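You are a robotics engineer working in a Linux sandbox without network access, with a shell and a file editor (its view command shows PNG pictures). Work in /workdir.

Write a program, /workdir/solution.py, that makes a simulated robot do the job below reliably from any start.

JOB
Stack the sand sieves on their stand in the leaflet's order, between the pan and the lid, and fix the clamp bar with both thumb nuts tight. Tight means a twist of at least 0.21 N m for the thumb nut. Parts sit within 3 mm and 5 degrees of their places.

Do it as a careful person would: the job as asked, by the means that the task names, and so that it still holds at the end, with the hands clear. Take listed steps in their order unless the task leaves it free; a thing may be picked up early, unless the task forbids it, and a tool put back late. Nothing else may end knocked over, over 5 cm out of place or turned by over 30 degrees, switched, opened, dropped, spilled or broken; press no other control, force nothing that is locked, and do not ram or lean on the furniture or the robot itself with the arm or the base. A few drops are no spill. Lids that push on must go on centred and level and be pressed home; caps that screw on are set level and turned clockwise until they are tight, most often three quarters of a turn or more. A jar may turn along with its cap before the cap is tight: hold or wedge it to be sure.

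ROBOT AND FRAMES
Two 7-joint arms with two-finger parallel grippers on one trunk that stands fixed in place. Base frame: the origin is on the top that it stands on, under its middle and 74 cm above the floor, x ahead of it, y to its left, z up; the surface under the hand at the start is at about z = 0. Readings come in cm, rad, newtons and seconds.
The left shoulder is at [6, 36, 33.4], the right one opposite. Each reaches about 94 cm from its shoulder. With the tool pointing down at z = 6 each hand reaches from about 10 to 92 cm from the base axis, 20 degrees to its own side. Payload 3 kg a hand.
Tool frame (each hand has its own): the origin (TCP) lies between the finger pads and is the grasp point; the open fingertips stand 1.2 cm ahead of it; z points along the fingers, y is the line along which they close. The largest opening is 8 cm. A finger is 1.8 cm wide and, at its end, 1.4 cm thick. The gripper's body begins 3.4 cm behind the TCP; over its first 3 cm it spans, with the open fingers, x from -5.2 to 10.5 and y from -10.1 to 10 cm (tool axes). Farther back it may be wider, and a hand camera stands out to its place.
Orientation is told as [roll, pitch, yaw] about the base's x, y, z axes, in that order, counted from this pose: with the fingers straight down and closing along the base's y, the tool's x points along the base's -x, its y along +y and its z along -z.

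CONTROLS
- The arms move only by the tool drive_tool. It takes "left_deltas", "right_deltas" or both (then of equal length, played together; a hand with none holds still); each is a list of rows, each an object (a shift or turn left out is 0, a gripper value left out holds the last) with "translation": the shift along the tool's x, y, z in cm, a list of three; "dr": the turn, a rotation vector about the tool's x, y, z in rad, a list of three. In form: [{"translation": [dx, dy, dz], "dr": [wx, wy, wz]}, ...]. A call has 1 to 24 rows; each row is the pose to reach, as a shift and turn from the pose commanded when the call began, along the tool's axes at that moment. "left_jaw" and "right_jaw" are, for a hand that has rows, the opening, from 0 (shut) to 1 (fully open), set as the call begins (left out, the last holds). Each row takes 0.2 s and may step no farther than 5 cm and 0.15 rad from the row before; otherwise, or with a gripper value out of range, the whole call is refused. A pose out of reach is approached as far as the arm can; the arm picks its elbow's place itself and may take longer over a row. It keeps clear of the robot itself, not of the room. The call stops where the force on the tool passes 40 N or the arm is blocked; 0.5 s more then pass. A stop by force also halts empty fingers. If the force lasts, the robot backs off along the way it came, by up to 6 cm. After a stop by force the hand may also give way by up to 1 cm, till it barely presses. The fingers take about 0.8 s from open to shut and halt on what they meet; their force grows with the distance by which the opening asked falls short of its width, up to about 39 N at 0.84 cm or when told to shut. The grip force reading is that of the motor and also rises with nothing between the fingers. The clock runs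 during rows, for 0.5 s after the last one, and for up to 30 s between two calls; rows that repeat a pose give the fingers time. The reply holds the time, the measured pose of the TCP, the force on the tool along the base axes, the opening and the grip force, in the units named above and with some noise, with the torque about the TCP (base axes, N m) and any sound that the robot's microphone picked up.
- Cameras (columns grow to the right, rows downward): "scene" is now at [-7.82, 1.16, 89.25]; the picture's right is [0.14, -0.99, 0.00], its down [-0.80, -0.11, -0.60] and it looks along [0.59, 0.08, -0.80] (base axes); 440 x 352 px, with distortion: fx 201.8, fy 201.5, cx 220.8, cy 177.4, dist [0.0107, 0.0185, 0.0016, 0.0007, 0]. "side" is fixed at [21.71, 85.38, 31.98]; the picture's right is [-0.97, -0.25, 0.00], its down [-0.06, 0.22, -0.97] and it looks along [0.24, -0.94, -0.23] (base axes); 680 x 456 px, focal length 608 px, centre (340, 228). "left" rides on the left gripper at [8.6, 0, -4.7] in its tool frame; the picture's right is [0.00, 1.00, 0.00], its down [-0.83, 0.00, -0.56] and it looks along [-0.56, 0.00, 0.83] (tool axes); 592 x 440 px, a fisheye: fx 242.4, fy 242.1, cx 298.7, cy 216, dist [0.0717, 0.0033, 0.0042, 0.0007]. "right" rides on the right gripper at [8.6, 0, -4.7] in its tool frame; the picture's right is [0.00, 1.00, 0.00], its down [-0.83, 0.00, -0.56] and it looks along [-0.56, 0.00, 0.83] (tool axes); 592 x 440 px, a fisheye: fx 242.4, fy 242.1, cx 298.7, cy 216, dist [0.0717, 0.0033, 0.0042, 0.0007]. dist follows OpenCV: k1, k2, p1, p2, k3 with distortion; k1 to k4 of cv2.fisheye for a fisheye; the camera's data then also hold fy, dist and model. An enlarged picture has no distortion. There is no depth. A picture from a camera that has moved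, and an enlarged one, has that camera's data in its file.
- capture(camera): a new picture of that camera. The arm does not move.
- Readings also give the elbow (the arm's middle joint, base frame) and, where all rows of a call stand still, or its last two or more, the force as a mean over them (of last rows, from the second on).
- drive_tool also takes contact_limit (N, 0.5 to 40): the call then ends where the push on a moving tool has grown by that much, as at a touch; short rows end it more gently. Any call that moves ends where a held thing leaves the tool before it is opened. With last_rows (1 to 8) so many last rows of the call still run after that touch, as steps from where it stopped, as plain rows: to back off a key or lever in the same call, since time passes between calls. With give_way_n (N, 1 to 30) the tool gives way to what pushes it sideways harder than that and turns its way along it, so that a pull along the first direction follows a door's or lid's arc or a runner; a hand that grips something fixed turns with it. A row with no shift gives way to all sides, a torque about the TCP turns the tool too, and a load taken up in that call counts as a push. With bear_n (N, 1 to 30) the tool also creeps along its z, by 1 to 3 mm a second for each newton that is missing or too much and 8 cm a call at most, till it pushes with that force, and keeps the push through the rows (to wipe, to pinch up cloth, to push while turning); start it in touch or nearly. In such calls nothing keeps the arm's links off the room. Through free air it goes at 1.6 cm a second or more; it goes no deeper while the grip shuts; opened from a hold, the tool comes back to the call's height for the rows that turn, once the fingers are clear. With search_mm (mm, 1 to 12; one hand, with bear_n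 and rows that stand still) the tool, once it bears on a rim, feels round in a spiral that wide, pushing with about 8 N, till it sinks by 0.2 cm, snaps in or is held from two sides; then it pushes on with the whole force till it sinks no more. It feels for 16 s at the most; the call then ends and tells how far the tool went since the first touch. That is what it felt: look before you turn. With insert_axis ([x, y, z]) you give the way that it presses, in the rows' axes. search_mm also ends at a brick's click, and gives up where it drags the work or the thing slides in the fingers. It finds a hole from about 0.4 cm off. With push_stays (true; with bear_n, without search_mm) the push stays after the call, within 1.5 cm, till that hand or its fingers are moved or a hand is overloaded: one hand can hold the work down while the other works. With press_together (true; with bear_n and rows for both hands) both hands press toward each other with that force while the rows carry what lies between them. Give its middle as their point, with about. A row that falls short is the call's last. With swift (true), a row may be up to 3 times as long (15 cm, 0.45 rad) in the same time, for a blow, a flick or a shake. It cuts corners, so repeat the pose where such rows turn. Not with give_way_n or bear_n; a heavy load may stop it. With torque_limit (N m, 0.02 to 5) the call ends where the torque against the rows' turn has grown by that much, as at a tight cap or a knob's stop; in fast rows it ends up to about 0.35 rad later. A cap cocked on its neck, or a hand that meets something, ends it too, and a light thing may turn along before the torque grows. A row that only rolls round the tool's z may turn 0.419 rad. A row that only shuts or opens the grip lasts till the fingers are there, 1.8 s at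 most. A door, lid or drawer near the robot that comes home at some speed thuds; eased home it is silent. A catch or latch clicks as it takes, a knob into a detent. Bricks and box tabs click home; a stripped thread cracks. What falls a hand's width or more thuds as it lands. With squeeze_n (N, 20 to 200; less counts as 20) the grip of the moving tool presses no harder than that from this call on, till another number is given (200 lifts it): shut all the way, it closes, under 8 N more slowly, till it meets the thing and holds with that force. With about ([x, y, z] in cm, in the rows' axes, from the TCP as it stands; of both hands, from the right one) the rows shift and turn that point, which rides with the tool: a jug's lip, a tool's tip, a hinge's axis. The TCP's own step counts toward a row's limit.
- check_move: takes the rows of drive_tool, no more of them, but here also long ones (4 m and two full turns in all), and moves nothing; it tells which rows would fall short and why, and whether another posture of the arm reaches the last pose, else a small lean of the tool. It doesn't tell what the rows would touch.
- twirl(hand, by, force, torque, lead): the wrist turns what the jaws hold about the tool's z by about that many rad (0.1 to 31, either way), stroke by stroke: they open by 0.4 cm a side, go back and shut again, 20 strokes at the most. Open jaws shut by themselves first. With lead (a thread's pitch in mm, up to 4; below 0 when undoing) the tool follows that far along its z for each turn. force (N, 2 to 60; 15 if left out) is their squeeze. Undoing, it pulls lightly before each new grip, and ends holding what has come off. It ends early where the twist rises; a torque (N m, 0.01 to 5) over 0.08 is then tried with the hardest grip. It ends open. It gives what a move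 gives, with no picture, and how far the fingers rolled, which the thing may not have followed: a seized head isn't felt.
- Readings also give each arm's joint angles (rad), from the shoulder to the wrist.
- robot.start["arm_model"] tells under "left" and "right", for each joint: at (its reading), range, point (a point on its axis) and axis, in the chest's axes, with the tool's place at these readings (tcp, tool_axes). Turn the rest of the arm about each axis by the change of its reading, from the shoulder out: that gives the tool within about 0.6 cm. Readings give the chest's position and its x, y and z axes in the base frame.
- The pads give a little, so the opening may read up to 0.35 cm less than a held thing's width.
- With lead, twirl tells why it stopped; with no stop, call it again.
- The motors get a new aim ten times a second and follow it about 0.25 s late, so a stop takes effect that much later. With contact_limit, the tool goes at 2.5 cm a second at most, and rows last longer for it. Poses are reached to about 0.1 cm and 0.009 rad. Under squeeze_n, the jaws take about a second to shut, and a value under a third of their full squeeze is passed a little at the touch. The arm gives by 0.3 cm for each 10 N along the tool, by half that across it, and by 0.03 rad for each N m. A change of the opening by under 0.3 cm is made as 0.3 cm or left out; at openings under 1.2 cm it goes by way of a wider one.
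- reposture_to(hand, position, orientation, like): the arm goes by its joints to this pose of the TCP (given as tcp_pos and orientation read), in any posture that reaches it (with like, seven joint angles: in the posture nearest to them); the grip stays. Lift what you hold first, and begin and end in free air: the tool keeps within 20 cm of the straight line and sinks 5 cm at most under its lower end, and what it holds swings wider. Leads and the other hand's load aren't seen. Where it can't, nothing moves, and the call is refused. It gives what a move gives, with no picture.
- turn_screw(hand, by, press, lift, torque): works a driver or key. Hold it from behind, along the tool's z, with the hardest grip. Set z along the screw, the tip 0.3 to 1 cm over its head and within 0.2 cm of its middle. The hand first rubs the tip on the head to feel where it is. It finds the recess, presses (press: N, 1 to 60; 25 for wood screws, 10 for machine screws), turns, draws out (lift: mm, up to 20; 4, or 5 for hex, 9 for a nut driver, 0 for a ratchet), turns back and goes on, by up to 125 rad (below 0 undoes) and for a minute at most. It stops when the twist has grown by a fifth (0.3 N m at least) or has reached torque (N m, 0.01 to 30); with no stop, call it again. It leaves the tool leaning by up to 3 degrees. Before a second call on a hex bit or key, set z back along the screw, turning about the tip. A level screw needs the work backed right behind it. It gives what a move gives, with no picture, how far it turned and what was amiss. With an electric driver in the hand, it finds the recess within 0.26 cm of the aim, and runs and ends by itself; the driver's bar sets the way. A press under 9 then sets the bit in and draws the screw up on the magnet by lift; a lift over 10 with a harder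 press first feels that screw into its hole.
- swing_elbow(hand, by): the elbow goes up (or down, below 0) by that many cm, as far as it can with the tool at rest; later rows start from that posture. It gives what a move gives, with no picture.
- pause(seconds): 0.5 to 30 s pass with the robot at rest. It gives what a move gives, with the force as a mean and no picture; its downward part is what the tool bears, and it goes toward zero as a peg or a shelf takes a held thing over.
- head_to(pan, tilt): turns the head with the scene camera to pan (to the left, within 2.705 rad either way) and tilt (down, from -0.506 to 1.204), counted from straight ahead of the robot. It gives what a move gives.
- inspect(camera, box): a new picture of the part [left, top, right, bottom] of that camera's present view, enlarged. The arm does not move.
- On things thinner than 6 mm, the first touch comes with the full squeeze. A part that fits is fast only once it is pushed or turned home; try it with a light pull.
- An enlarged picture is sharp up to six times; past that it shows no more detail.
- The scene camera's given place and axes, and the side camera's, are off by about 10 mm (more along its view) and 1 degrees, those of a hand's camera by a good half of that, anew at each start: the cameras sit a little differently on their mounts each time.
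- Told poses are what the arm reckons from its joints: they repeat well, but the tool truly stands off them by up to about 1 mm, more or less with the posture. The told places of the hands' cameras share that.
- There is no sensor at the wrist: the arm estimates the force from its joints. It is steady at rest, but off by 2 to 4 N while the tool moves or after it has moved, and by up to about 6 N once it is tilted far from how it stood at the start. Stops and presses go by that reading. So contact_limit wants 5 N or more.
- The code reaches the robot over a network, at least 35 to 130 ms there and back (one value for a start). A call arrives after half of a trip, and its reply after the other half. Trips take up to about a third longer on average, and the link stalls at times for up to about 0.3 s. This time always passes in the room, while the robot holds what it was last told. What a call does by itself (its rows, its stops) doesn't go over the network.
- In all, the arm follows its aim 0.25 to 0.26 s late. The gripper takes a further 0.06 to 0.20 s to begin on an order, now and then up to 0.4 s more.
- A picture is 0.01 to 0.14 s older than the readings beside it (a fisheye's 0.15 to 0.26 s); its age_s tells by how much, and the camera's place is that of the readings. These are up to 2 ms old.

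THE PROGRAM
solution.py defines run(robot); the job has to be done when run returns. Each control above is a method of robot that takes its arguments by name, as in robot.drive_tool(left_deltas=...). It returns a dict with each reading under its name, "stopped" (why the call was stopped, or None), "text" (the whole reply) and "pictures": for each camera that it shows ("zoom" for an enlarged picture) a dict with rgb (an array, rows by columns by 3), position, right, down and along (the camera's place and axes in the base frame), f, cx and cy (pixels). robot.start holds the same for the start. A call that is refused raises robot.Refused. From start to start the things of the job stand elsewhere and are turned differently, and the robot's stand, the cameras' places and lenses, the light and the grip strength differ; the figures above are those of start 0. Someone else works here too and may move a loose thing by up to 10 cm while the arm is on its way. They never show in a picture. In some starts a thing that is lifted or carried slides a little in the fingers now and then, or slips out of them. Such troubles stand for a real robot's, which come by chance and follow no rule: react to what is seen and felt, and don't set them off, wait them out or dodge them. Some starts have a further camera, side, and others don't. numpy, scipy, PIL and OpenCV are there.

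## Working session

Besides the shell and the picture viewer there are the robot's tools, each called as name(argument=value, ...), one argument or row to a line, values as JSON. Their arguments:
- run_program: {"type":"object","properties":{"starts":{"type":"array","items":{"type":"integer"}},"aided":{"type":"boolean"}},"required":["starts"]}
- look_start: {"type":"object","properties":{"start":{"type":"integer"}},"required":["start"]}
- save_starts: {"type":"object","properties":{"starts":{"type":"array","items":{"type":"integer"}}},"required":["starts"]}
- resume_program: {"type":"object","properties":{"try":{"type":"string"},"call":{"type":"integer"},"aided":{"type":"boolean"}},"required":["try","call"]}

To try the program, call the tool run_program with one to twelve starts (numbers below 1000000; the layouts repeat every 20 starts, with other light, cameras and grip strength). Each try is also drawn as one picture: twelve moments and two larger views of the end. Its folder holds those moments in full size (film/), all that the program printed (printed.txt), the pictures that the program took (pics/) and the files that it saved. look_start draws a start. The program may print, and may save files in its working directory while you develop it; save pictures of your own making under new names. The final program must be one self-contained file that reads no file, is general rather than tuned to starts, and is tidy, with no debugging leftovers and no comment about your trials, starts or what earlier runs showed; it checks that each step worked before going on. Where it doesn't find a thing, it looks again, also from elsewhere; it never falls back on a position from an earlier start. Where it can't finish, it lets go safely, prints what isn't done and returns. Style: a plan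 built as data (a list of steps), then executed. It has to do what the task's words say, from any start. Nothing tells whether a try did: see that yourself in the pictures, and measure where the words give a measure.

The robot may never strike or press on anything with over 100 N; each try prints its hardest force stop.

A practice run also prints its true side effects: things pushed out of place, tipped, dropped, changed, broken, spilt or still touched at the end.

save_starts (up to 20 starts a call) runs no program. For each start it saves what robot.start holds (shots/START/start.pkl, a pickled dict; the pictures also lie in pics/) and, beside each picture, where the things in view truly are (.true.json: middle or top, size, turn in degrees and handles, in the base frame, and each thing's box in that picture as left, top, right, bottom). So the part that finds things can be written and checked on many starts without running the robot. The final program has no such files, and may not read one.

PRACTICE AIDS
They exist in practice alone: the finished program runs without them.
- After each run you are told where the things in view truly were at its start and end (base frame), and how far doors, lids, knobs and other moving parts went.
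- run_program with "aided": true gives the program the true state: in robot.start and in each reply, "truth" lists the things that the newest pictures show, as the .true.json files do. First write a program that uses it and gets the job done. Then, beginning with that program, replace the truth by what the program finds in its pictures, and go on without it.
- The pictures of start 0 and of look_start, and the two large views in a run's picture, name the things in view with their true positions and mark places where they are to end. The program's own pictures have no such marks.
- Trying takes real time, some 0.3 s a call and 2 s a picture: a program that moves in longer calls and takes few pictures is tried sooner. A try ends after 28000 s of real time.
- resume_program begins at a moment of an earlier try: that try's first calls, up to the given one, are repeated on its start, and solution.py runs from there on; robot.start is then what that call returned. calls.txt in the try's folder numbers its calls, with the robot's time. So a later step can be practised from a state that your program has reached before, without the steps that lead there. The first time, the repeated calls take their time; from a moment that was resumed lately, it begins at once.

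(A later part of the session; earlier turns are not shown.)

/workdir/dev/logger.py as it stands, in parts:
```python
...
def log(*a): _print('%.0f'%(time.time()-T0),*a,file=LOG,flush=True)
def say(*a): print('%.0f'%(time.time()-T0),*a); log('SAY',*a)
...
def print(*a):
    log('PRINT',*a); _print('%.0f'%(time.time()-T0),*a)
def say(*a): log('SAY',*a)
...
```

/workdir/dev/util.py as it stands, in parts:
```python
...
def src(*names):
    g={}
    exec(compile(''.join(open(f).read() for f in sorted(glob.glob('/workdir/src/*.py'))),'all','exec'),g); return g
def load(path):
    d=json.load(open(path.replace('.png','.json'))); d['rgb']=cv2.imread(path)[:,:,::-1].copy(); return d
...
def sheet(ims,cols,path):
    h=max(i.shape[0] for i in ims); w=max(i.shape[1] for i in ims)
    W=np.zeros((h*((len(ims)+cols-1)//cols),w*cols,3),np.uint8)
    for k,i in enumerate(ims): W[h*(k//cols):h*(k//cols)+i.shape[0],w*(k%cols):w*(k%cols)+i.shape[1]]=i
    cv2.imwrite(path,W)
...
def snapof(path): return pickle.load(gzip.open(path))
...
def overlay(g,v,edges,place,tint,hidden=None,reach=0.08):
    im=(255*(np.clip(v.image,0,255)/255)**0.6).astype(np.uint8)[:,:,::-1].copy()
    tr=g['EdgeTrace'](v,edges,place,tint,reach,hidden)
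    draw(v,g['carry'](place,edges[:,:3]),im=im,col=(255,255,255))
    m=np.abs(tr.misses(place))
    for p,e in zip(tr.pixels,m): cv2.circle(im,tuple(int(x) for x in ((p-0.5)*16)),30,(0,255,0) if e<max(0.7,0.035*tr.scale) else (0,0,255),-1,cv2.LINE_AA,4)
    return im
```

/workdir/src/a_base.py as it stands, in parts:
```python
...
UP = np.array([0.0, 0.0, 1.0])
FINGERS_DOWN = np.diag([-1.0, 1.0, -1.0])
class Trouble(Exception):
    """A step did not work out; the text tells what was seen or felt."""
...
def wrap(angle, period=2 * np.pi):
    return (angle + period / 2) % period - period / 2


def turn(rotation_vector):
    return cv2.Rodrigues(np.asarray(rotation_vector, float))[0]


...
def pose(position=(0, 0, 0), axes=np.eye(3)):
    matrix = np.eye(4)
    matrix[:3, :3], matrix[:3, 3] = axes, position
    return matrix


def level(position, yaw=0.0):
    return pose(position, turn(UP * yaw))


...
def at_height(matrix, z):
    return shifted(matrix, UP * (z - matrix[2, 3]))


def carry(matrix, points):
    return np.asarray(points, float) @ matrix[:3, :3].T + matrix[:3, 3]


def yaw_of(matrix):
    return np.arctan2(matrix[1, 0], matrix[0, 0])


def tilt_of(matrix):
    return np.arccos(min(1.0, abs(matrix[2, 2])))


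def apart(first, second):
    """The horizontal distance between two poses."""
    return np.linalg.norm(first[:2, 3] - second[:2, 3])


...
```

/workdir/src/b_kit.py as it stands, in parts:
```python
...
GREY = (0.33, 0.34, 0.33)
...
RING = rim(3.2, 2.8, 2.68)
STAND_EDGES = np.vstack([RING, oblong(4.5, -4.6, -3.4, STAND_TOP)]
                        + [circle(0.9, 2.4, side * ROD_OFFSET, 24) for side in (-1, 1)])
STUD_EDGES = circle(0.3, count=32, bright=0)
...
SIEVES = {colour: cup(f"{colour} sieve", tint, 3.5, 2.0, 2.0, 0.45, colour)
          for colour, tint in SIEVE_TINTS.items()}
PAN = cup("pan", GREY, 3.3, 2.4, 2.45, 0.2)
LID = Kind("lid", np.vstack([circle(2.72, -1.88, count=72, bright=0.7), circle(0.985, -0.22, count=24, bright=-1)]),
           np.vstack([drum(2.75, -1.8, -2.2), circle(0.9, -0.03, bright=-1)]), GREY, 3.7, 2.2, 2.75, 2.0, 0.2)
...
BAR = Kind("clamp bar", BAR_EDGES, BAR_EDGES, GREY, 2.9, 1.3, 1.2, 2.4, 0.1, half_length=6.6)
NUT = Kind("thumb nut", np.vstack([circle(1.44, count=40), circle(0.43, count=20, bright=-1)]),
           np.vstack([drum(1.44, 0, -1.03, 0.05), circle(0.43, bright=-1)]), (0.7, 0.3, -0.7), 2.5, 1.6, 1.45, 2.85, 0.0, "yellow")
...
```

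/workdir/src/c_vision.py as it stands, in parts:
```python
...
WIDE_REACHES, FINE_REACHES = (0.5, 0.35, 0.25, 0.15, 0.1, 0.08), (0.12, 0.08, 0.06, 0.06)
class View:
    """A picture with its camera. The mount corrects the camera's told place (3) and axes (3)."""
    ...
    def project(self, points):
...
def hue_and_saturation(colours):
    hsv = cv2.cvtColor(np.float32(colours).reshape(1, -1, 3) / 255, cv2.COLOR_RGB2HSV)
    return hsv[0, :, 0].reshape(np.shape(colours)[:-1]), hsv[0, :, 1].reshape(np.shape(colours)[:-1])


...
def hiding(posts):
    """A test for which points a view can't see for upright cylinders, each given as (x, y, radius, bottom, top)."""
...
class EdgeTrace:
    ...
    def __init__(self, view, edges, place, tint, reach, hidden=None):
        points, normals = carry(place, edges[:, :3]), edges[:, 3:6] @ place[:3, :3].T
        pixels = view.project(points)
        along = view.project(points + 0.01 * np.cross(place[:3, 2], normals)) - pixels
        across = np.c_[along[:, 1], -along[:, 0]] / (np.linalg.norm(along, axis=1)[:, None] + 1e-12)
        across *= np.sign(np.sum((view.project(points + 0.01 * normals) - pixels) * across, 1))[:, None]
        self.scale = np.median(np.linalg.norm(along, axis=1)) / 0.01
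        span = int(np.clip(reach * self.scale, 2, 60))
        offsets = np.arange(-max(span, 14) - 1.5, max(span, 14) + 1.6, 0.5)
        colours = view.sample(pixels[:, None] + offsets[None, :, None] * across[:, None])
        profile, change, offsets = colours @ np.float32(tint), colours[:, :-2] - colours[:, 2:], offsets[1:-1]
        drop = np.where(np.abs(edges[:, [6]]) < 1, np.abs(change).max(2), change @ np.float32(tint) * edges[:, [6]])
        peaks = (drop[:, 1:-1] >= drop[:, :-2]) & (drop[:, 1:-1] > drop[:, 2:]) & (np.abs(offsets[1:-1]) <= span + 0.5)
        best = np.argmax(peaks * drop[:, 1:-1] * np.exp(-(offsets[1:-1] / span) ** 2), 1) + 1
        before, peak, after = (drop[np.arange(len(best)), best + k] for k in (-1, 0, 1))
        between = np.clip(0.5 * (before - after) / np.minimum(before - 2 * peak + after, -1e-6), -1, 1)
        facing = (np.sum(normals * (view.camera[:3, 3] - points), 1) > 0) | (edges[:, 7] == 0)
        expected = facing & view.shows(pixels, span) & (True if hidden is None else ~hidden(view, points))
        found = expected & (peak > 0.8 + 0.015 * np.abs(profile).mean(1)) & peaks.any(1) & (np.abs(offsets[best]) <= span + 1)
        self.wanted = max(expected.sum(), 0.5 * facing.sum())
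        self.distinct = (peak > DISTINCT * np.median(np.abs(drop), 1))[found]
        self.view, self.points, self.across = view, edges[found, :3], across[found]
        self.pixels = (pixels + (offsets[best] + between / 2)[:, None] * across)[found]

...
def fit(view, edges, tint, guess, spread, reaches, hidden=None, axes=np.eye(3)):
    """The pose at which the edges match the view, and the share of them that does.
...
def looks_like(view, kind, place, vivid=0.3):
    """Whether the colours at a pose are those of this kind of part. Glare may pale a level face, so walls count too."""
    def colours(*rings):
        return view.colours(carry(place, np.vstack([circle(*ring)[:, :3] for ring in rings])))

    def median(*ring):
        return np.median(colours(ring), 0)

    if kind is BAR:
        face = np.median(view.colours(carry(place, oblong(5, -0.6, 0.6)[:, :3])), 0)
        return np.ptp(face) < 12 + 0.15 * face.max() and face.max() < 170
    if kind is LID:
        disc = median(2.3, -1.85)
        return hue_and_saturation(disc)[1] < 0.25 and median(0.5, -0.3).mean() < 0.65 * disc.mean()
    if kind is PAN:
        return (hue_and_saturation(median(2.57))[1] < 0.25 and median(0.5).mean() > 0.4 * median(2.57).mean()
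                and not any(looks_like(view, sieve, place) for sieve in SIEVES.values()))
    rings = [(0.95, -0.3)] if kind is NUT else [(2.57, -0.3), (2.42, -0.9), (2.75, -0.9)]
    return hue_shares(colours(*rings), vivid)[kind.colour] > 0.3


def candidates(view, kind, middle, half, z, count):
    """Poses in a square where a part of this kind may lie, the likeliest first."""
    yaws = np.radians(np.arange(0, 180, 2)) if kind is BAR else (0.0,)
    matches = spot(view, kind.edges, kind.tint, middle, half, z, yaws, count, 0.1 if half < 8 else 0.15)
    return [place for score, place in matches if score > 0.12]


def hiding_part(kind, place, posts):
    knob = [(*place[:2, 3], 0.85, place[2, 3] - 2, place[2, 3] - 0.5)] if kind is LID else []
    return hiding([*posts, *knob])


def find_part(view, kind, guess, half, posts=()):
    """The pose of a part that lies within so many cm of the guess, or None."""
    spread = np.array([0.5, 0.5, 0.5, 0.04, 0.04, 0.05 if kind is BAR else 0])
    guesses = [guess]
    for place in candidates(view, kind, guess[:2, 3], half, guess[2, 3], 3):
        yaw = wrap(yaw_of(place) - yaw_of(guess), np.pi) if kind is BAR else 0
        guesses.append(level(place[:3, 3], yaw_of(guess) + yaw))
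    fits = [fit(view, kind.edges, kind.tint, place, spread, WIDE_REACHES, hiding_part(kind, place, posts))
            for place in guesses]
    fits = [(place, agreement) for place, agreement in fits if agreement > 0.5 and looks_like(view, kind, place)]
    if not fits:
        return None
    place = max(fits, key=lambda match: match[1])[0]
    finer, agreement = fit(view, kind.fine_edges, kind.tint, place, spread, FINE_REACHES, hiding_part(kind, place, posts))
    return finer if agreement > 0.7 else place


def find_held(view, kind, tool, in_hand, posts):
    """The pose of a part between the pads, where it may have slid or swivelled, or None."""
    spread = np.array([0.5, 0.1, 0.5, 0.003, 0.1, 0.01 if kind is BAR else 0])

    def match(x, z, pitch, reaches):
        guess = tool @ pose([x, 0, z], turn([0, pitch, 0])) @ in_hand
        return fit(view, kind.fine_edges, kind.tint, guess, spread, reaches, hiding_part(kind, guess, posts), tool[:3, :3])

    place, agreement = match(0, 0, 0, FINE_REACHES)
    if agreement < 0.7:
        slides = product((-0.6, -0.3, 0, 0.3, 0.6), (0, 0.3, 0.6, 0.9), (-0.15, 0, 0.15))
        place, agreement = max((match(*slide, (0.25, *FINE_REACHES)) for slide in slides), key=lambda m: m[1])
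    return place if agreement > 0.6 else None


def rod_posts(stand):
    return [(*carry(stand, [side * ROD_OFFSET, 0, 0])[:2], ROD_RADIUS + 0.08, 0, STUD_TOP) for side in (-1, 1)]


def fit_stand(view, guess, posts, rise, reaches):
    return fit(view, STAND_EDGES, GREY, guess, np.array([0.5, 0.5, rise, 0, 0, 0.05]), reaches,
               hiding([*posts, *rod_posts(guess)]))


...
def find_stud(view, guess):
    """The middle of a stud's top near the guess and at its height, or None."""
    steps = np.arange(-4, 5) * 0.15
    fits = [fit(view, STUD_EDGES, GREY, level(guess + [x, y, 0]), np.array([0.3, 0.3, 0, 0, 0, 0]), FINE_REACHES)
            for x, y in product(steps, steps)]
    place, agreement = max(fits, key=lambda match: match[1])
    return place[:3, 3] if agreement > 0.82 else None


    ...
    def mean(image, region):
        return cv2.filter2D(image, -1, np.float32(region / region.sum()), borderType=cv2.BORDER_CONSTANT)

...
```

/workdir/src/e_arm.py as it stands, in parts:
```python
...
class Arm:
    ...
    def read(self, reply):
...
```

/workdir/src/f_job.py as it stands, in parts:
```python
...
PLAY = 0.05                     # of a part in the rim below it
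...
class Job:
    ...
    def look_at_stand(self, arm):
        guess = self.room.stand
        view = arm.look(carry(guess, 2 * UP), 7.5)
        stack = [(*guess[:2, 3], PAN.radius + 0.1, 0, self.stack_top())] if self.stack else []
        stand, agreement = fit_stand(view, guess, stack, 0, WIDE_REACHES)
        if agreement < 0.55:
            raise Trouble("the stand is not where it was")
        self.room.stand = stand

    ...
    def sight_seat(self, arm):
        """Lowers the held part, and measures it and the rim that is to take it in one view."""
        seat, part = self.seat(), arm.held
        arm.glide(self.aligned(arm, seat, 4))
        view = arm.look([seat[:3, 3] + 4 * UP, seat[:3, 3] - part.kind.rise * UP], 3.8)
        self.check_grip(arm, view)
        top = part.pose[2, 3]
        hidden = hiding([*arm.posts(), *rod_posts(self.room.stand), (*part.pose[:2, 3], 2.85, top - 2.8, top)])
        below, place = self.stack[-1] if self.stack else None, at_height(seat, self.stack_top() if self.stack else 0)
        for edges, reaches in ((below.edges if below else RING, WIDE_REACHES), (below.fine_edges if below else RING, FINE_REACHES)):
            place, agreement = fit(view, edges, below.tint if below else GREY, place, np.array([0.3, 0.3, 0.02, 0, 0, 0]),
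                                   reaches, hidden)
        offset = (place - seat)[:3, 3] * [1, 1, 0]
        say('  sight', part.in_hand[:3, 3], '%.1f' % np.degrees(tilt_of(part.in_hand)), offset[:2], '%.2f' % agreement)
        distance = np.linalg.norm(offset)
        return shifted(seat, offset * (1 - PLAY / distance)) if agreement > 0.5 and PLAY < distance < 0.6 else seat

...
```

```bash
cd /workdir && python3 - <<'E'
import re
p='src/c_vision.py'; s=open(p).read()
a=s.index('def find_part('); b=s.index('def find_held(')
s=s[:a]+'''def find_part(view, kind, guess, half, posts=()):
    """The pose of a part that lies within so many cm of the guess, or None."""
    spread = np.array([0.5, 0.5, 0.5, 0.04, 0.04, 0.05 if kind is BAR else 0])
    guesses, fits = [guess], []
    for place in candidates(view, kind, guess[:2, 3], half, guess[2, 3], 3):
        yaw = wrap(yaw_of(place) - yaw_of(guess), np.pi) if kind is BAR else 0
        guesses.append(level(place[:3, 3], yaw_of(guess) + yaw))
    for place in guesses:
        hidden = hiding_part(kind, place, posts)
        rough = fit(view, kind.edges, kind.tint, place, spread, WIDE_REACHES, hidden)[0]
        fits += [fit(view, kind.fine_edges, kind.tint, rough, spread, FINE_REACHES, hidden),
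                 fit(view, kind.fine_edges, kind.tint, place, spread, WIDE_REACHES, hidden)]
    fits = [(place, agreement) for place, agreement in fits if agreement > (0.65 if kind is BAR else 0.45)
            and abs((place - guess)[2, 3]) < 1.2 and looks_like(view, kind, place)]
    say('  find', kind.name, '%.2f' % max([a for _, a in fits] + [0]))
    return max(fits, key=lambda match: match[1], default=[None])[0]


'''+s[b:]
s=s.replace('''        return hue_and_saturation(disc)[1] < 0.25 and median(0.5, -0.3).mean() < 0.65 * disc.mean()
    if kind is PAN:
        return (hue_and_saturation(median(2.57))[1] < 0.25 and median(0.5).mean() > 0.4 * median(2.57).mean()
                and not any(looks_like(view, sieve, place) for sieve in SIEVES.values()))
''','''        return hue_and_saturation(disc)[1] < 0.4 and median(0.5, -0.3).mean() < 0.65 * disc.mean()
    if kind is PAN:
        return (hue_and_saturation(median(2.57))[1] < 0.4
                and not any(looks_like(view, sieve, place, 0.4) for sieve in SIEVES.values()))
''')
open(p,'w').write(s)
p='dev/util.py'; s=open(p).read()
s=s.replace("g={}\n","g={'say':lambda *a:None}\n")
open(p,'w').write(s)
E
cd dev && python3 t_case.py
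cat > mkall.py <<'E'
# every picture of the runs with the hand's state, for offline tests
from util import *
import re,os
g=src(); globals().update(g)
def pictures(run):
    if not os.path.exists(run+'/snap_5.pkl.gz'): return
    d=snapof(run+'/snap_5.pkl.gz')
    pics=sorted((p for p in glob.glob(run+'/pics/*.png') if not os.path.basename(p).startswith('000_')),key=lambda p:int(os.path.basename(p).split('_')[0]))
    k=-1; step=0; held={}; last={}
    for l in open(run+'/log.txt'):
        m=re.match(r'\d+ STEP (\d+)',l)
        if m: step=int(m.group(1))
        m=re.search(r"'(left|right)_jaw': ([\d.]+)",l)
        if m: held[m.group(1)]=float(m.group(2))==0
        m=re.search(r" p\[([^\]]*)\] o\[([^\]]*)\].* w([\d.]+)",l)
        if m:
            side='left' if 'left' in l.split('->')[0] else 'right'
            last[side]=(pose(eval(m.group(1)),Rotation.from_euler('xyz',eval(m.group(2))).as_matrix()@FINGERS_DOWN),float(m.group(3)))
        if re.match(r'\d+ \d+ (inspect|capture) ',l) and 'REFUSED' not in l:
            k+=1; side='left' if 'left' in l else 'right'
            if side not in last: continue
            tool,w=last[side]
            tips=carry(tool,[[0,sd*(w/2+0.9),1.2] for sd in(-1,1)])
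            sn=f'{run}/snap_{step+1}.pkl.gz'
            yield dict(run=run,pic=pics[k],side=side,mount=d['arms'][side=='right'][0],fingers=[(x,y,1.2,z,z+5) for x,y,z in tips],step=step,whole='capture' in l,tool=tool,w=w,held=held.get(side,False),
                       stand=(snapof(sn) if os.path.exists(sn) else d)['room'][1])
if __name__=='__main__':
    out=[o for run in sys.argv[1:] for o in pictures(run)]
    pickle.dump(out,open('/workdir/dev/all.pkl','wb')); print(len(out))
E
python3 mkall.py /workdir/runs/03[01]_*
cat > t_all.py <<'E'
from util import *
from multiprocessing import Pool
import collections
g=src(); globals().update(g); cv2.setNumThreads(1)
S=pickle.load(open('all.pkl','rb'))
ORDER={5:PAN,6:SIEVES['blue'],7:SIEVES['green'],8:SIEVES['yellow'],9:SIEVES['purple'],10:SIEVES['red'],11:LID,12:BAR,13:NUT,15:NUT}
def centred(v,p): return np.all(np.abs(v.project(p)/v.size-0.5)<0.17)
def one(i):
    o=S[i]
    if o['whole']: return []
    v=View(load(o['pic']),o['mount']); res=[]; st=o['stand']; tool=o['tool']
    wide=v.size[0]/v.focal[0]
    for side in(-1,1):
        gs=carry(st,[side*6,0,19.2])
        if centred(v,gs) and wide*np.linalg.norm(gs-v.camera[:3,3])<5.5 and (o['step'] in(3,4) or o['held']):
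            steps=np.arange(-4,5)*0.15
            fits=[fit(v,STUD_EDGES,GREY,level(gs+[x,y,0]),np.array([.3,.3,0,0,0,0]),FINE_REACHES) for x,y in product(steps,steps)]
            fits.sort(key=lambda m:-m[1]); p,a=fits[0]
            second=max([b for q,b in fits if apart(p,q)>0.1]+[0])
            return [('stud',i,a,second,np.linalg.norm(p[:2,3]-gs[:2]))]
    mid=carry(st,2*UP); K=ORDER.get(o['step'])
    if centred(v,mid) and 12<wide*np.linalg.norm(mid-v.camera[:3,3]) and tool[2,3]>22 and not (o['held'] and centred(v,tool[:3,3]) and wide*10<12):
        top=2+sum(ORDER[k].rise for k in range(5,min(o['step'],13)))
        stack=[(*st[:2,3],2.85,0,top)] if top>2 else []
        p,a=fit_stand(v,st,stack,0,WIDE_REACHES)
        res.append(('stand%d'%o['step'],i,a,0,apart(p,st)))
    elif o['held'] and K and abs(o['w']-K.grip_width+0.1)<0.45:
        ih=pose([0,0,-K.grip_depth],FINGERS_DOWN@turn(UP*0))
        p,a=fit(v,K.fine_edges,K.tint,tool@ih,np.array([0.5,0.1,0.5,0.003,0.1,0.01 if K is BAR else 0]),(0.25,*FINE_REACHES),hiding_part(K,tool@ih,o['fingers']),tool[:3,:3])
        res.append(('held '+K.name,i,a,0,np.linalg.norm((p-tool@ih)[:3,3])))
        if K is not BAR and K is not NUT and tool[2,3]<23.5 and apart(tool,st)<1:
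            top=2+sum(ORDER[k].rise for k in range(5,o['step'])); below=ORDER.get(o['step']-1)
            hid=hiding([*o['fingers'],*rod_posts(st),(*p[:2,3],2.85,p[2,3]-2.8,p[2,3])]); place=at_height(st,top if below else 0)
            for edges,reaches in((below.edges if below else RING,WIDE_REACHES),(below.fine_edges if below else RING,FINE_REACHES)):
                place,a=fit(v,edges,below.tint if below else GREY,place,np.array([.3,.3,.02,0,0,0]),reaches,hid)
            res.append(('seat '+K.name,i,a,0,apart(place,st)))
    return res
if __name__=='__main__':
    t=time.time()
    with Pool(2) as P: R=sum(P.map(one,range(len(S)),8),[])
    pickle.dump(R,open('all_res.pkl','wb'))
    for name in sorted({r[0] for r in R}):
        rr=sorted([r for r in R if r[0]==name],key=lambda r:r[2])
        print(name,len(rr),'med %.2f'%np.median([r[2] for r in rr]),' '.join('%d:%.2f/%.2f/%.2f'%r[1:] for r in rr[:(25 if name=='stud' else 6)]))
    print('stud seconds',np.sort([r[3] for r in R if r[0]=='stud'])[-15:], time.time()-t)
E
python3 t_all.py
```

```text
031_start13 yellow sieve coarse [-0.4  -0.6   0.37] 0.42 True fine [ 0.04 -0.02  0.02] 0.93 True => [ 0.04 -0.02  0.02]
031_start13 lid coarse [0.08 0.01 0.08] 0.62 True fine [ 0.02 -0.01 -0.09] 0.75 True => [ 0.02 -0.01 -0.09]
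031_start1 pan coarse [0.14 0.05 0.  ] 0.75 True fine [0.11 0.01 0.09] 0.72 True => [0.11 0.02 0.07]
031_start1 yellow sieve coarse [-0.06 -0.01  0.09] 0.57 True fine [-0.06  0.02  0.08] 0.87 True => [-0.05  0.02  0.08]
031_start7 pan coarse [0.09 0.06 0.06] 0.81 True fine [0.07 0.04 0.08] 0.79 True => [0.06 0.04 0.08]
031_start4 yellow sieve coarse [-0.02  0.02  0.02] 0.62 True fine [-0.03  0.01  0.03] 0.86 True => [-0.03  0.02  0.03]
1076multiprocessing.pool.RemoteTraceback: 
"""
Traceback (most recent call last):
  File "/workdir/dev/t_all.py", line 14, in one
    gs=carry(st,[side*6,0,19.2])
  File "all", line 69, in carry
TypeError: 'NoneType' object is not subscriptable
"""

The above exception was the direct cause of the following exception:

Traceback (most recent call last):
  File "/workdir/dev/t_all.py", line 40, in <module>
    with Pool(2) as P: R=sum(P.map(one,range(len(S)),8),[])
                             ~~~~~^^^^^^^^^^^^^^^^^^^^^
TypeError: 'NoneType' object is not subscriptable
```

```bash
cd /workdir/dev && sed -i "s/    if o\['whole'\]: return \[\]/    if o['whole'] or o['stand'] is None: return []/" t_all.py && python3 t_all.py
```

```text
held blue sieve 14 med 0.88 370:0.83/0.00/0.02 1012:0.84/0.00/0.02 728:0.84/0.00/0.11 216:0.87/0.00/0.05 580:0.87/0.00/0.08 727:0.87/0.00/0.09
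held clamp bar 8 med 0.43 763:0.00/0.00/0.00 765:0.00/0.00/0.00 922:0.00/0.00/0.00 767:0.28/0.00/0.04 636:0.58/0.00/0.14 118:0.65/0.00/0.03
held green sieve 14 med 0.90 224:0.85/0.00/0.12 735:0.86/0.00/0.09 1018:0.87/0.00/0.08 377:0.88/0.00/0.05 587:0.89/0.00/0.09 223:0.90/0.00/0.11
held lid 10 med 0.48 759:0.30/0.00/0.17 758:0.32/0.00/0.51 109:0.44/0.00/0.14 900:0.45/0.00/0.24 901:0.46/0.00/0.22 1043:0.50/0.00/0.11
held pan 14 med 0.90 197:0.10/0.00/0.19 198:0.12/0.00/0.11 715:0.87/0.00/0.07 568:0.88/0.00/0.11 54:0.89/0.00/0.05 848:0.89/0.00/0.03
held purple sieve 14 med 0.89 746:0.78/0.00/0.08 612:0.82/0.00/0.07 611:0.84/0.00/0.04 1031:0.85/0.00/0.07 747:0.86/0.00/0.07 262:0.87/0.00/0.04
held red sieve 14 med 0.90 100:0.80/0.00/0.09 99:0.85/0.00/0.12 467:0.86/0.00/0.07 269:0.86/0.00/0.09 618:0.88/0.00/0.02 268:0.89/0.00/0.11
held thumb nut 10 med 0.90 1068:0.86/0.00/0.07 124:0.86/0.00/0.07 657:0.88/0.00/0.13 140:0.89/0.00/0.13 930:0.90/0.00/0.07 1057:0.90/0.00/0.13
held yellow sieve 14 med 0.89 87:0.79/0.00/0.06 256:0.79/0.00/0.05 86:0.84/0.00/0.04 1025:0.84/0.00/0.06 255:0.86/0.00/0.08 741:0.86/0.00/0.04
seat blue sieve 7 med 0.46 728:0.40/0.00/0.13 75:0.43/0.00/0.10 866:0.46/0.00/0.13 1012:0.46/0.00/0.15 217:0.55/0.00/0.04 370:0.60/0.00/0.06
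seat green sieve 7 med 0.75 872:0.71/0.00/0.08 587:0.73/0.00/0.03 735:0.73/0.00/0.06 224:0.75/0.00/0.04 377:0.75/0.00/0.10 81:0.76/0.00/0.04
seat lid 5 med 0.51 901:0.44/0.00/0.11 759:0.50/0.00/0.01 628:0.51/0.00/0.05 110:0.52/0.00/0.05 1043:0.62/0.00/0.07
seat pan 7 med 0.77 849:0.73/0.00/0.02 568:0.75/0.00/0.08 54:0.75/0.00/0.02 716:0.77/0.00/0.03 1000:0.81/0.00/0.04 358:0.82/0.00/0.01
seat purple sieve 7 med 0.70 612:0.61/0.00/0.08 747:0.63/0.00/0.11 460:0.66/0.00/0.02 263:0.70/0.00/0.07 885:0.75/0.00/0.14 1031:0.77/0.00/0.01
seat red sieve 7 med 0.72 100:0.62/0.00/0.06 269:0.67/0.00/0.12 467:0.70/0.00/0.03 753:0.72/0.00/0.04 619:0.77/0.00/0.07 1037:0.77/0.00/0.05
seat yellow sieve 7 med 0.69 87:0.58/0.00/0.06 741:0.64/0.00/0.03 606:0.66/0.00/0.08 878:0.69/0.00/0.09 1025:0.72/0.00/0.10 451:0.73/0.00/0.10
stand10 7 med 0.92 751:0.51/0.00/0.00 465:0.54/0.00/0.00 617:0.92/0.00/0.00 1035:0.92/0.00/0.00 267:0.93/0.00/0.00 889:0.93/0.00/0.00
stand11 13 med 0.97 108:0.88/0.00/0.00 1041:0.91/0.00/0.00 626:0.92/0.00/0.01 757:0.92/0.00/0.00 899:0.92/0.00/0.00 292:0.92/0.00/0.02
stand12 6 med 0.55 119:0.42/0.00/0.03 768:0.46/0.00/0.09 925:0.50/0.00/0.04 637:0.61/0.00/0.05 904:0.87/0.00/0.01 911:0.95/0.00/0.04
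stand14 5 med 0.95 132:0.93/0.00/0.04 779:0.94/0.00/0.03 936:0.95/0.00/0.03 1063:0.96/0.00/0.03 652:0.98/0.00/0.02
stand15 1 med 0.92 783:0.92/0.00/0.04
stand2 7 med 0.27 519:0.11/0.00/0.09 952:0.13/0.00/0.08 310:0.26/0.00/0.06 2:0.27/0.00/0.32 803:0.82/0.00/0.46 668:0.88/0.00/0.24
stand3 40 med 0.95 953:0.78/0.00/0.02 804:0.79/0.00/0.01 810:0.84/0.00/0.04 669:0.85/0.00/0.02 314:0.86/0.00/0.02 526:0.86/0.00/0.04
stand4 41 med 0.94 702:0.77/0.00/0.01 326:0.83/0.00/0.03 687:0.84/0.00/0.02 693:0.85/0.00/0.06 834:0.86/0.00/0.00 167:0.87/0.00/0.01
stand5 9 med 0.94 852:0.73/0.00/0.04 201:0.77/0.00/0.03 714:0.89/0.00/0.00 847:0.92/0.00/0.04 998:0.94/0.00/0.00 196:0.95/0.00/0.02
stand6 7 med 0.92 578:0.86/0.00/0.00 726:0.90/0.00/0.00 215:0.92/0.00/0.00 368:0.92/0.00/0.00 1010:0.92/0.00/0.00 73:0.93/0.00/0.00
stand7 7 med 0.94 585:0.81/0.00/0.00 870:0.87/0.00/0.00 222:0.93/0.00/0.00 375:0.94/0.00/0.00 1017:0.94/0.00/0.00 733:0.95/0.00/0.00
stand8 14 med 0.93 739:0.55/0.00/0.00 604:0.61/0.00/0.00 876:0.63/0.00/0.00 230:0.72/0.00/0.05 254:0.92/0.00/0.00 449:0.92/0.00/0.00
stand9 7 med 0.92 458:0.51/0.00/0.01 745:0.52/0.00/0.00 883:0.91/0.00/0.00 261:0.92/0.00/0.00 610:0.92/0.00/0.00 1029:0.93/0.00/0.00
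stud 140 med 1.00 32:0.69/0.41/0.02 555:0.72/0.38/0.07 988:0.72/0.47/0.06 5:0.75/0.44/0.10 37:0.75/0.47/0.07 38:0.75/0.38/0.04 183:0.75/0.62/0.05 35:0.78/0.38/0.03 340:0.78/0.44/0.03 552:0.78/0.44/0.05 554:0.78/0.41/0.06 181:0.81/0.50/0.02 322:0.81/0.53/0.05 343:0.81/0.38/0.01 698:0.81/0.53/0.04 967:0.81/0.50/0.04 985:0.81/0.47/0.03 34:0.84/0.47/0.02 313:0.84/0.50/0.06 337:0.84/0.50/0.02 671:0.84/0.41/0.04 701:0.84/0.47/0.07 703:0.84/0.47/0.08 704:0.84/0.38/0.09 806:0.84/0.41/0.02
stud seconds [0.53 0.53 0.53 0.53 0.53 0.53 0.56 0.56 0.59 0.59 0.62 0.62 0.66 0.69 0.69] 41.89256739616394
```

```bash
cd /workdir/dev && cat > t_all_show.py <<'E'
from t_all import *
ims=[]
for a in sys.argv[1:]:
    what,i=a.split(':'); o=S[int(i)]; v=View(load(o['pic']),o['mount']); st=o['stand']; tool=o['tool']; K=ORDER.get(o['step'])
    if what=='h':
        ih=pose([0,0,-K.grip_depth],FINGERS_DOWN); hid=hiding_part(K,tool@ih,o['fingers'])
        p,a=fit(v,K.fine_edges,K.tint,tool@ih,np.array([0.5,0.1,0.5,0.003,0.1,0.01 if K is BAR else 0]),(0.25,*FINE_REACHES),hid,tool[:3,:3])
        im=overlay(g,v,K.fine_edges,p,K.tint,hid)
    else:
        top=2+sum(ORDER[k].rise for k in range(5,min(o['step'],13))); stack=[(*st[:2,3],2.85,0,top)] if top>2 else []
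        p,a=fit_stand(v,st,stack,0,WIDE_REACHES); im=overlay(g,v,STAND_EDGES,p,GREY,hiding([*stack,*rod_posts(st)]))
    print(o['pic'],a,o['tool'][:3,3]); ims.append(cv2.resize(im,None,fx=600/max(im.shape),fy=600/max(im.shape),interpolation=cv2.INTER_AREA))
sheet(ims,3,'/workdir/view/m.png')
E
python3 t_all_show.py h:759 h:758 h:109 h:636 h:118 h:197 s:751 s:458 s:739
```

```text
/workdir/runs/031_start5/pics/361_zoom.png 0.3023255813953488 [31.15 -5.06 20.84]
/workdir/runs/031_start5/pics/357_zoom.png 0.3218390804597701 [31.11 -4.98 24.  ]
/workdir/runs/030_start3/pics/400_zoom.png 0.43820224719101125 [34.08  2.16 23.98]
/workdir/runs/031_start4/pics/472_zoom.png 0.58 [35.51 -6.85 23.95]
/workdir/runs/030_start3/pics/446_zoom.png 0.6464646464646465 [34.02  2.1  23.97]
/workdir/runs/031_start1/pics/131_zoom.png 0.09917355371900827 [24.25 -8.78 23.96]
/workdir/runs/031_start5/pics/319_zoom.png 0.5098039215686274 [31.08 -5.05 23.99]
/workdir/runs/031_start13/pics/463_zoom.png 0.5098039215686274 [25.01 -7.31 24.  ]
/workdir/runs/031_start5/pics/246_zoom.png 0.5490196078431373 [31.14 -5.01 24.02]
```

View /workdir/view/m.png

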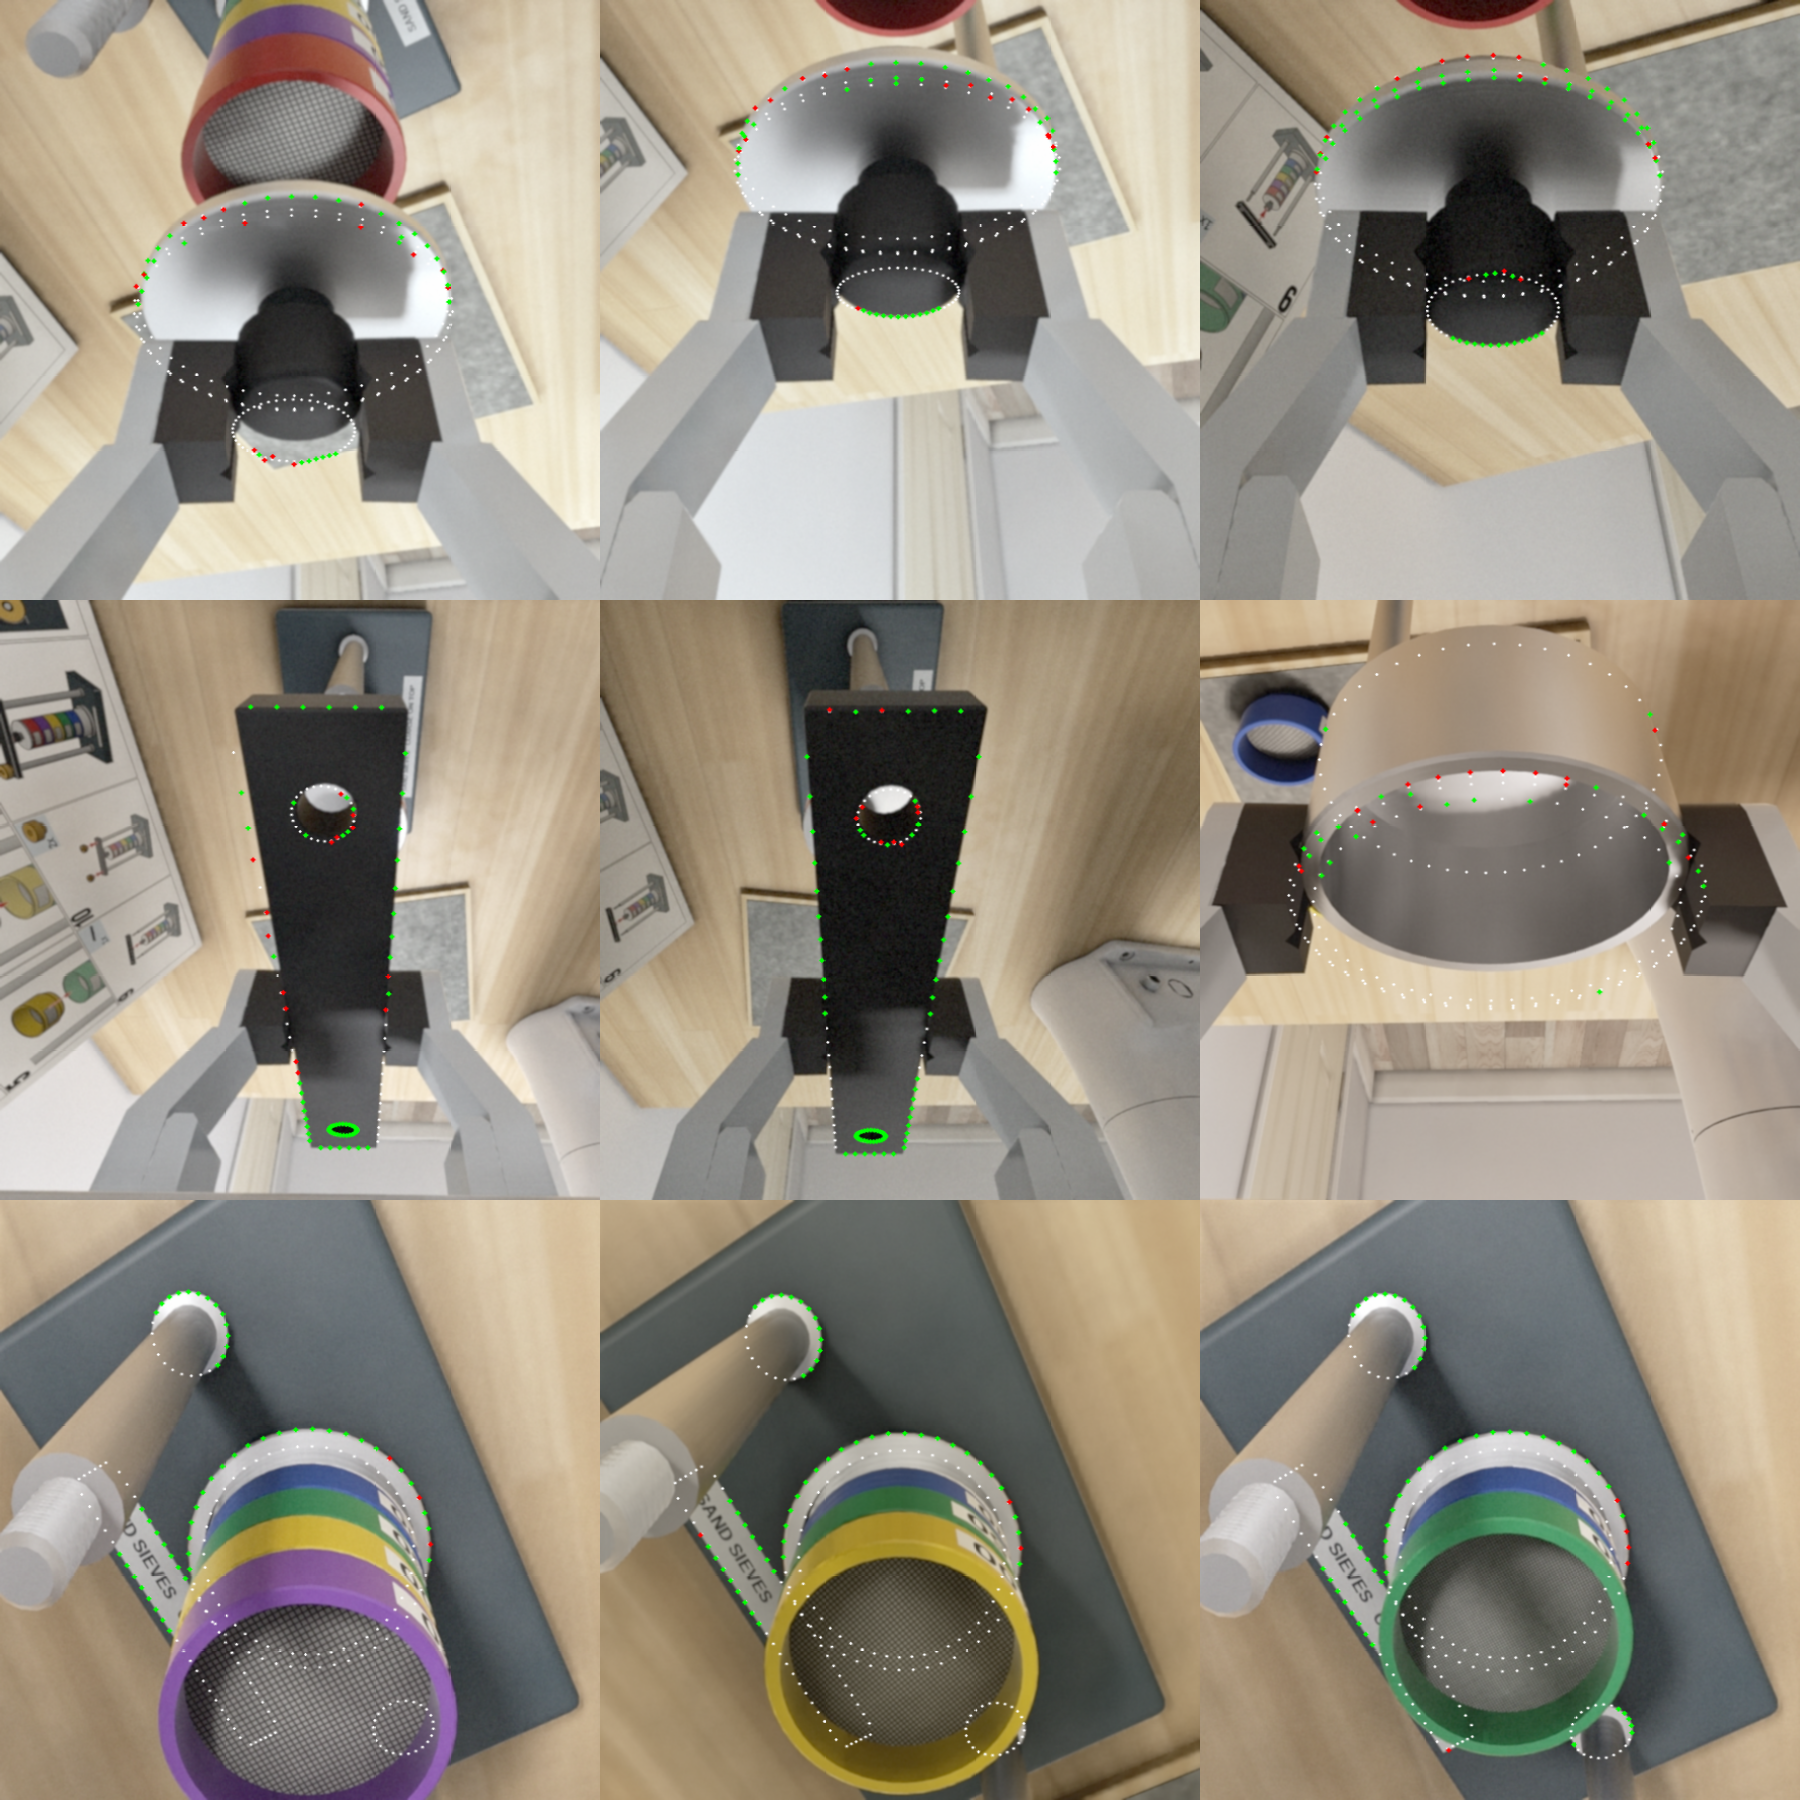

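```bash
cd /workdir && python3 - <<'E'
p='src/c_vision.py'; s=open(p).read()
s=s.replace("self.wanted = max(expected.sum(), 0.5 * facing.sum())","self.wanted = max(expected.sum(), min(0.5 * facing.sum(), 55))")
s=s.replace('''        place, agreement = max((match(*slide, (0.25, *FINE_REACHES)) for slide in slides), key=lambda m: m[1])
    return place if agreement > 0.6 else None''','''        place, agreement = max((place, agreement), *(match(*slide, (0.25, *FINE_REACHES)) for slide in slides),
                               key=lambda m: m[1])
    say('  held', kind.name, '%.2f' % agreement)
    return place if agreement > 0.35 else None''')
s=s.replace("return place[:3, 3] if agreement > 0.82 else None","return place[:3, 3] if agreement > 0.72 else None")
open(p,'w').write(s)
p='src/f_job.py'; s=open(p).read()
s=s.replace("if agreement > 0.5 and PLAY < distance < 0.6","if agreement > 0.35 and PLAY < distance < 0.6")
s=s.replace("        if agreement < 0.55:\n            raise Trouble(\"the stand is not where it was\")","        say('  stand', '%.2f' % agreement, (stand - guess)[:2, 3])\n        if agreement < 0.5:\n            raise Trouble(\"the stand is not where it was\")")
open(p,'w').write(s)
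E
cd dev && cat > t_held2.py <<'E'
from t_all import *
last=[]
g['say']=lambda *a:last.append(a)
ims=[]
for i,o in enumerate(S):
    K=ORDER.get(o['step'])
    if not(o['held'] and K and not o['whole'] and abs(o['w']-K.grip_width+0.1)<0.45): continue
    if K not in(LID,BAR) and i not in(197,198): continue
    v=View(load(o['pic']),o['mount']); tool=o['tool']
    if not np.all(np.abs(v.project(tool[:3,3])/v.size-0.5)<0.4) or v.size[0]/v.focal[0]<0.5: continue
    ih=pose([0,0,-K.grip_depth],FINGERS_DOWN); t=time.time()
    p=find_held(v,K,tool,ih,o['fingers'])
    if p is None: print(i,K.name,last[-1],None); continue
    q=np.linalg.inv(tool)@p
    print(i,o['pic'][14:],K.name,last[-1][-1],q[:3,3],'%.1f'%np.degrees(tilt_of(q)),'%.1fs'%(time.time()-t))
    im=overlay(g,v,K.fine_edges,p,K.tint,hiding_part(K,p,o['fingers']))
    if K is not BAR: ims.append(cv2.resize(im,None,fx=500/max(im.shape),fy=500/max(im.shape),interpolation=cv2.INTER_AREA))
sheet(ims,4,'/workdir/view/m.png')
E
python3 t_held2.py
```

```text
109 030_start3/pics/400_zoom.png lid 0.44 [-0.06 -0.01 -0.07] 0.5 0.8s
110 030_start3/pics/404_zoom.png lid 0.54 [-0.07 -0.   -0.03] 0.0 0.8s
118 030_start3/pics/446_zoom.png clamp bar 0.69 [ 0.28 -0.02 -0.13] 0.7 0.6s
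197 031_start1/pics/131_zoom.png pan 0.88 [ 0.09 -0.03  0.22] 1.9 0.7s
198 031_start1/pics/136_zoom.png pan 0.89 [0.07 0.01 0.18] 1.9 0.8s
627 031_start4/pics/426_zoom.png lid 0.58 [-0.12  0.02  0.05] 1.3 0.8s
628 031_start4/pics/430_zoom.png lid 0.61 [-0.09  0.05  0.03] 0.8 0.8s
636 031_start4/pics/472_zoom.png clamp bar 0.58 [ 0.03  0.11 -0.18] 0.2 0.6s
758 031_start5/pics/357_zoom.png lid 0.56 [ 0.01 -0.01  0.25] 1.3 0.8s
759 031_start5/pics/361_zoom.png lid 0.56 [0.02 0.02 0.25] 1.0 0.8s
767 031_start5/pics/403_zoom.png clamp bar 0.62 [-0.    0.11  0.2 ] 0.6 0.6s
900 031_start7/pics/375_zoom.png lid 0.48 [-0.29 -0.05 -0.04] 2.1 0.8s
901 031_start7/pics/379_zoom.png lid 0.46 [-0.16 -0.01 -0.06] 0.2 0.8s
924 031_start7/pics/454_zoom.png clamp bar 0.67 [-0.19 -0.03 -0.04] 0.2 0.6s
1042 031_start9/pics/363_zoom.png lid 0.53 [-0.06 -0.   -0.25] 0.3 0.8s
1043 031_start9/pics/367_zoom.png lid 0.51 [-0.12  0.   -0.23] 1.4 0.8s
1051 031_start9/pics/409_zoom.png clamp bar 0.74 [ 0.03  0.04 -0.12] 0.9 0.6s
```

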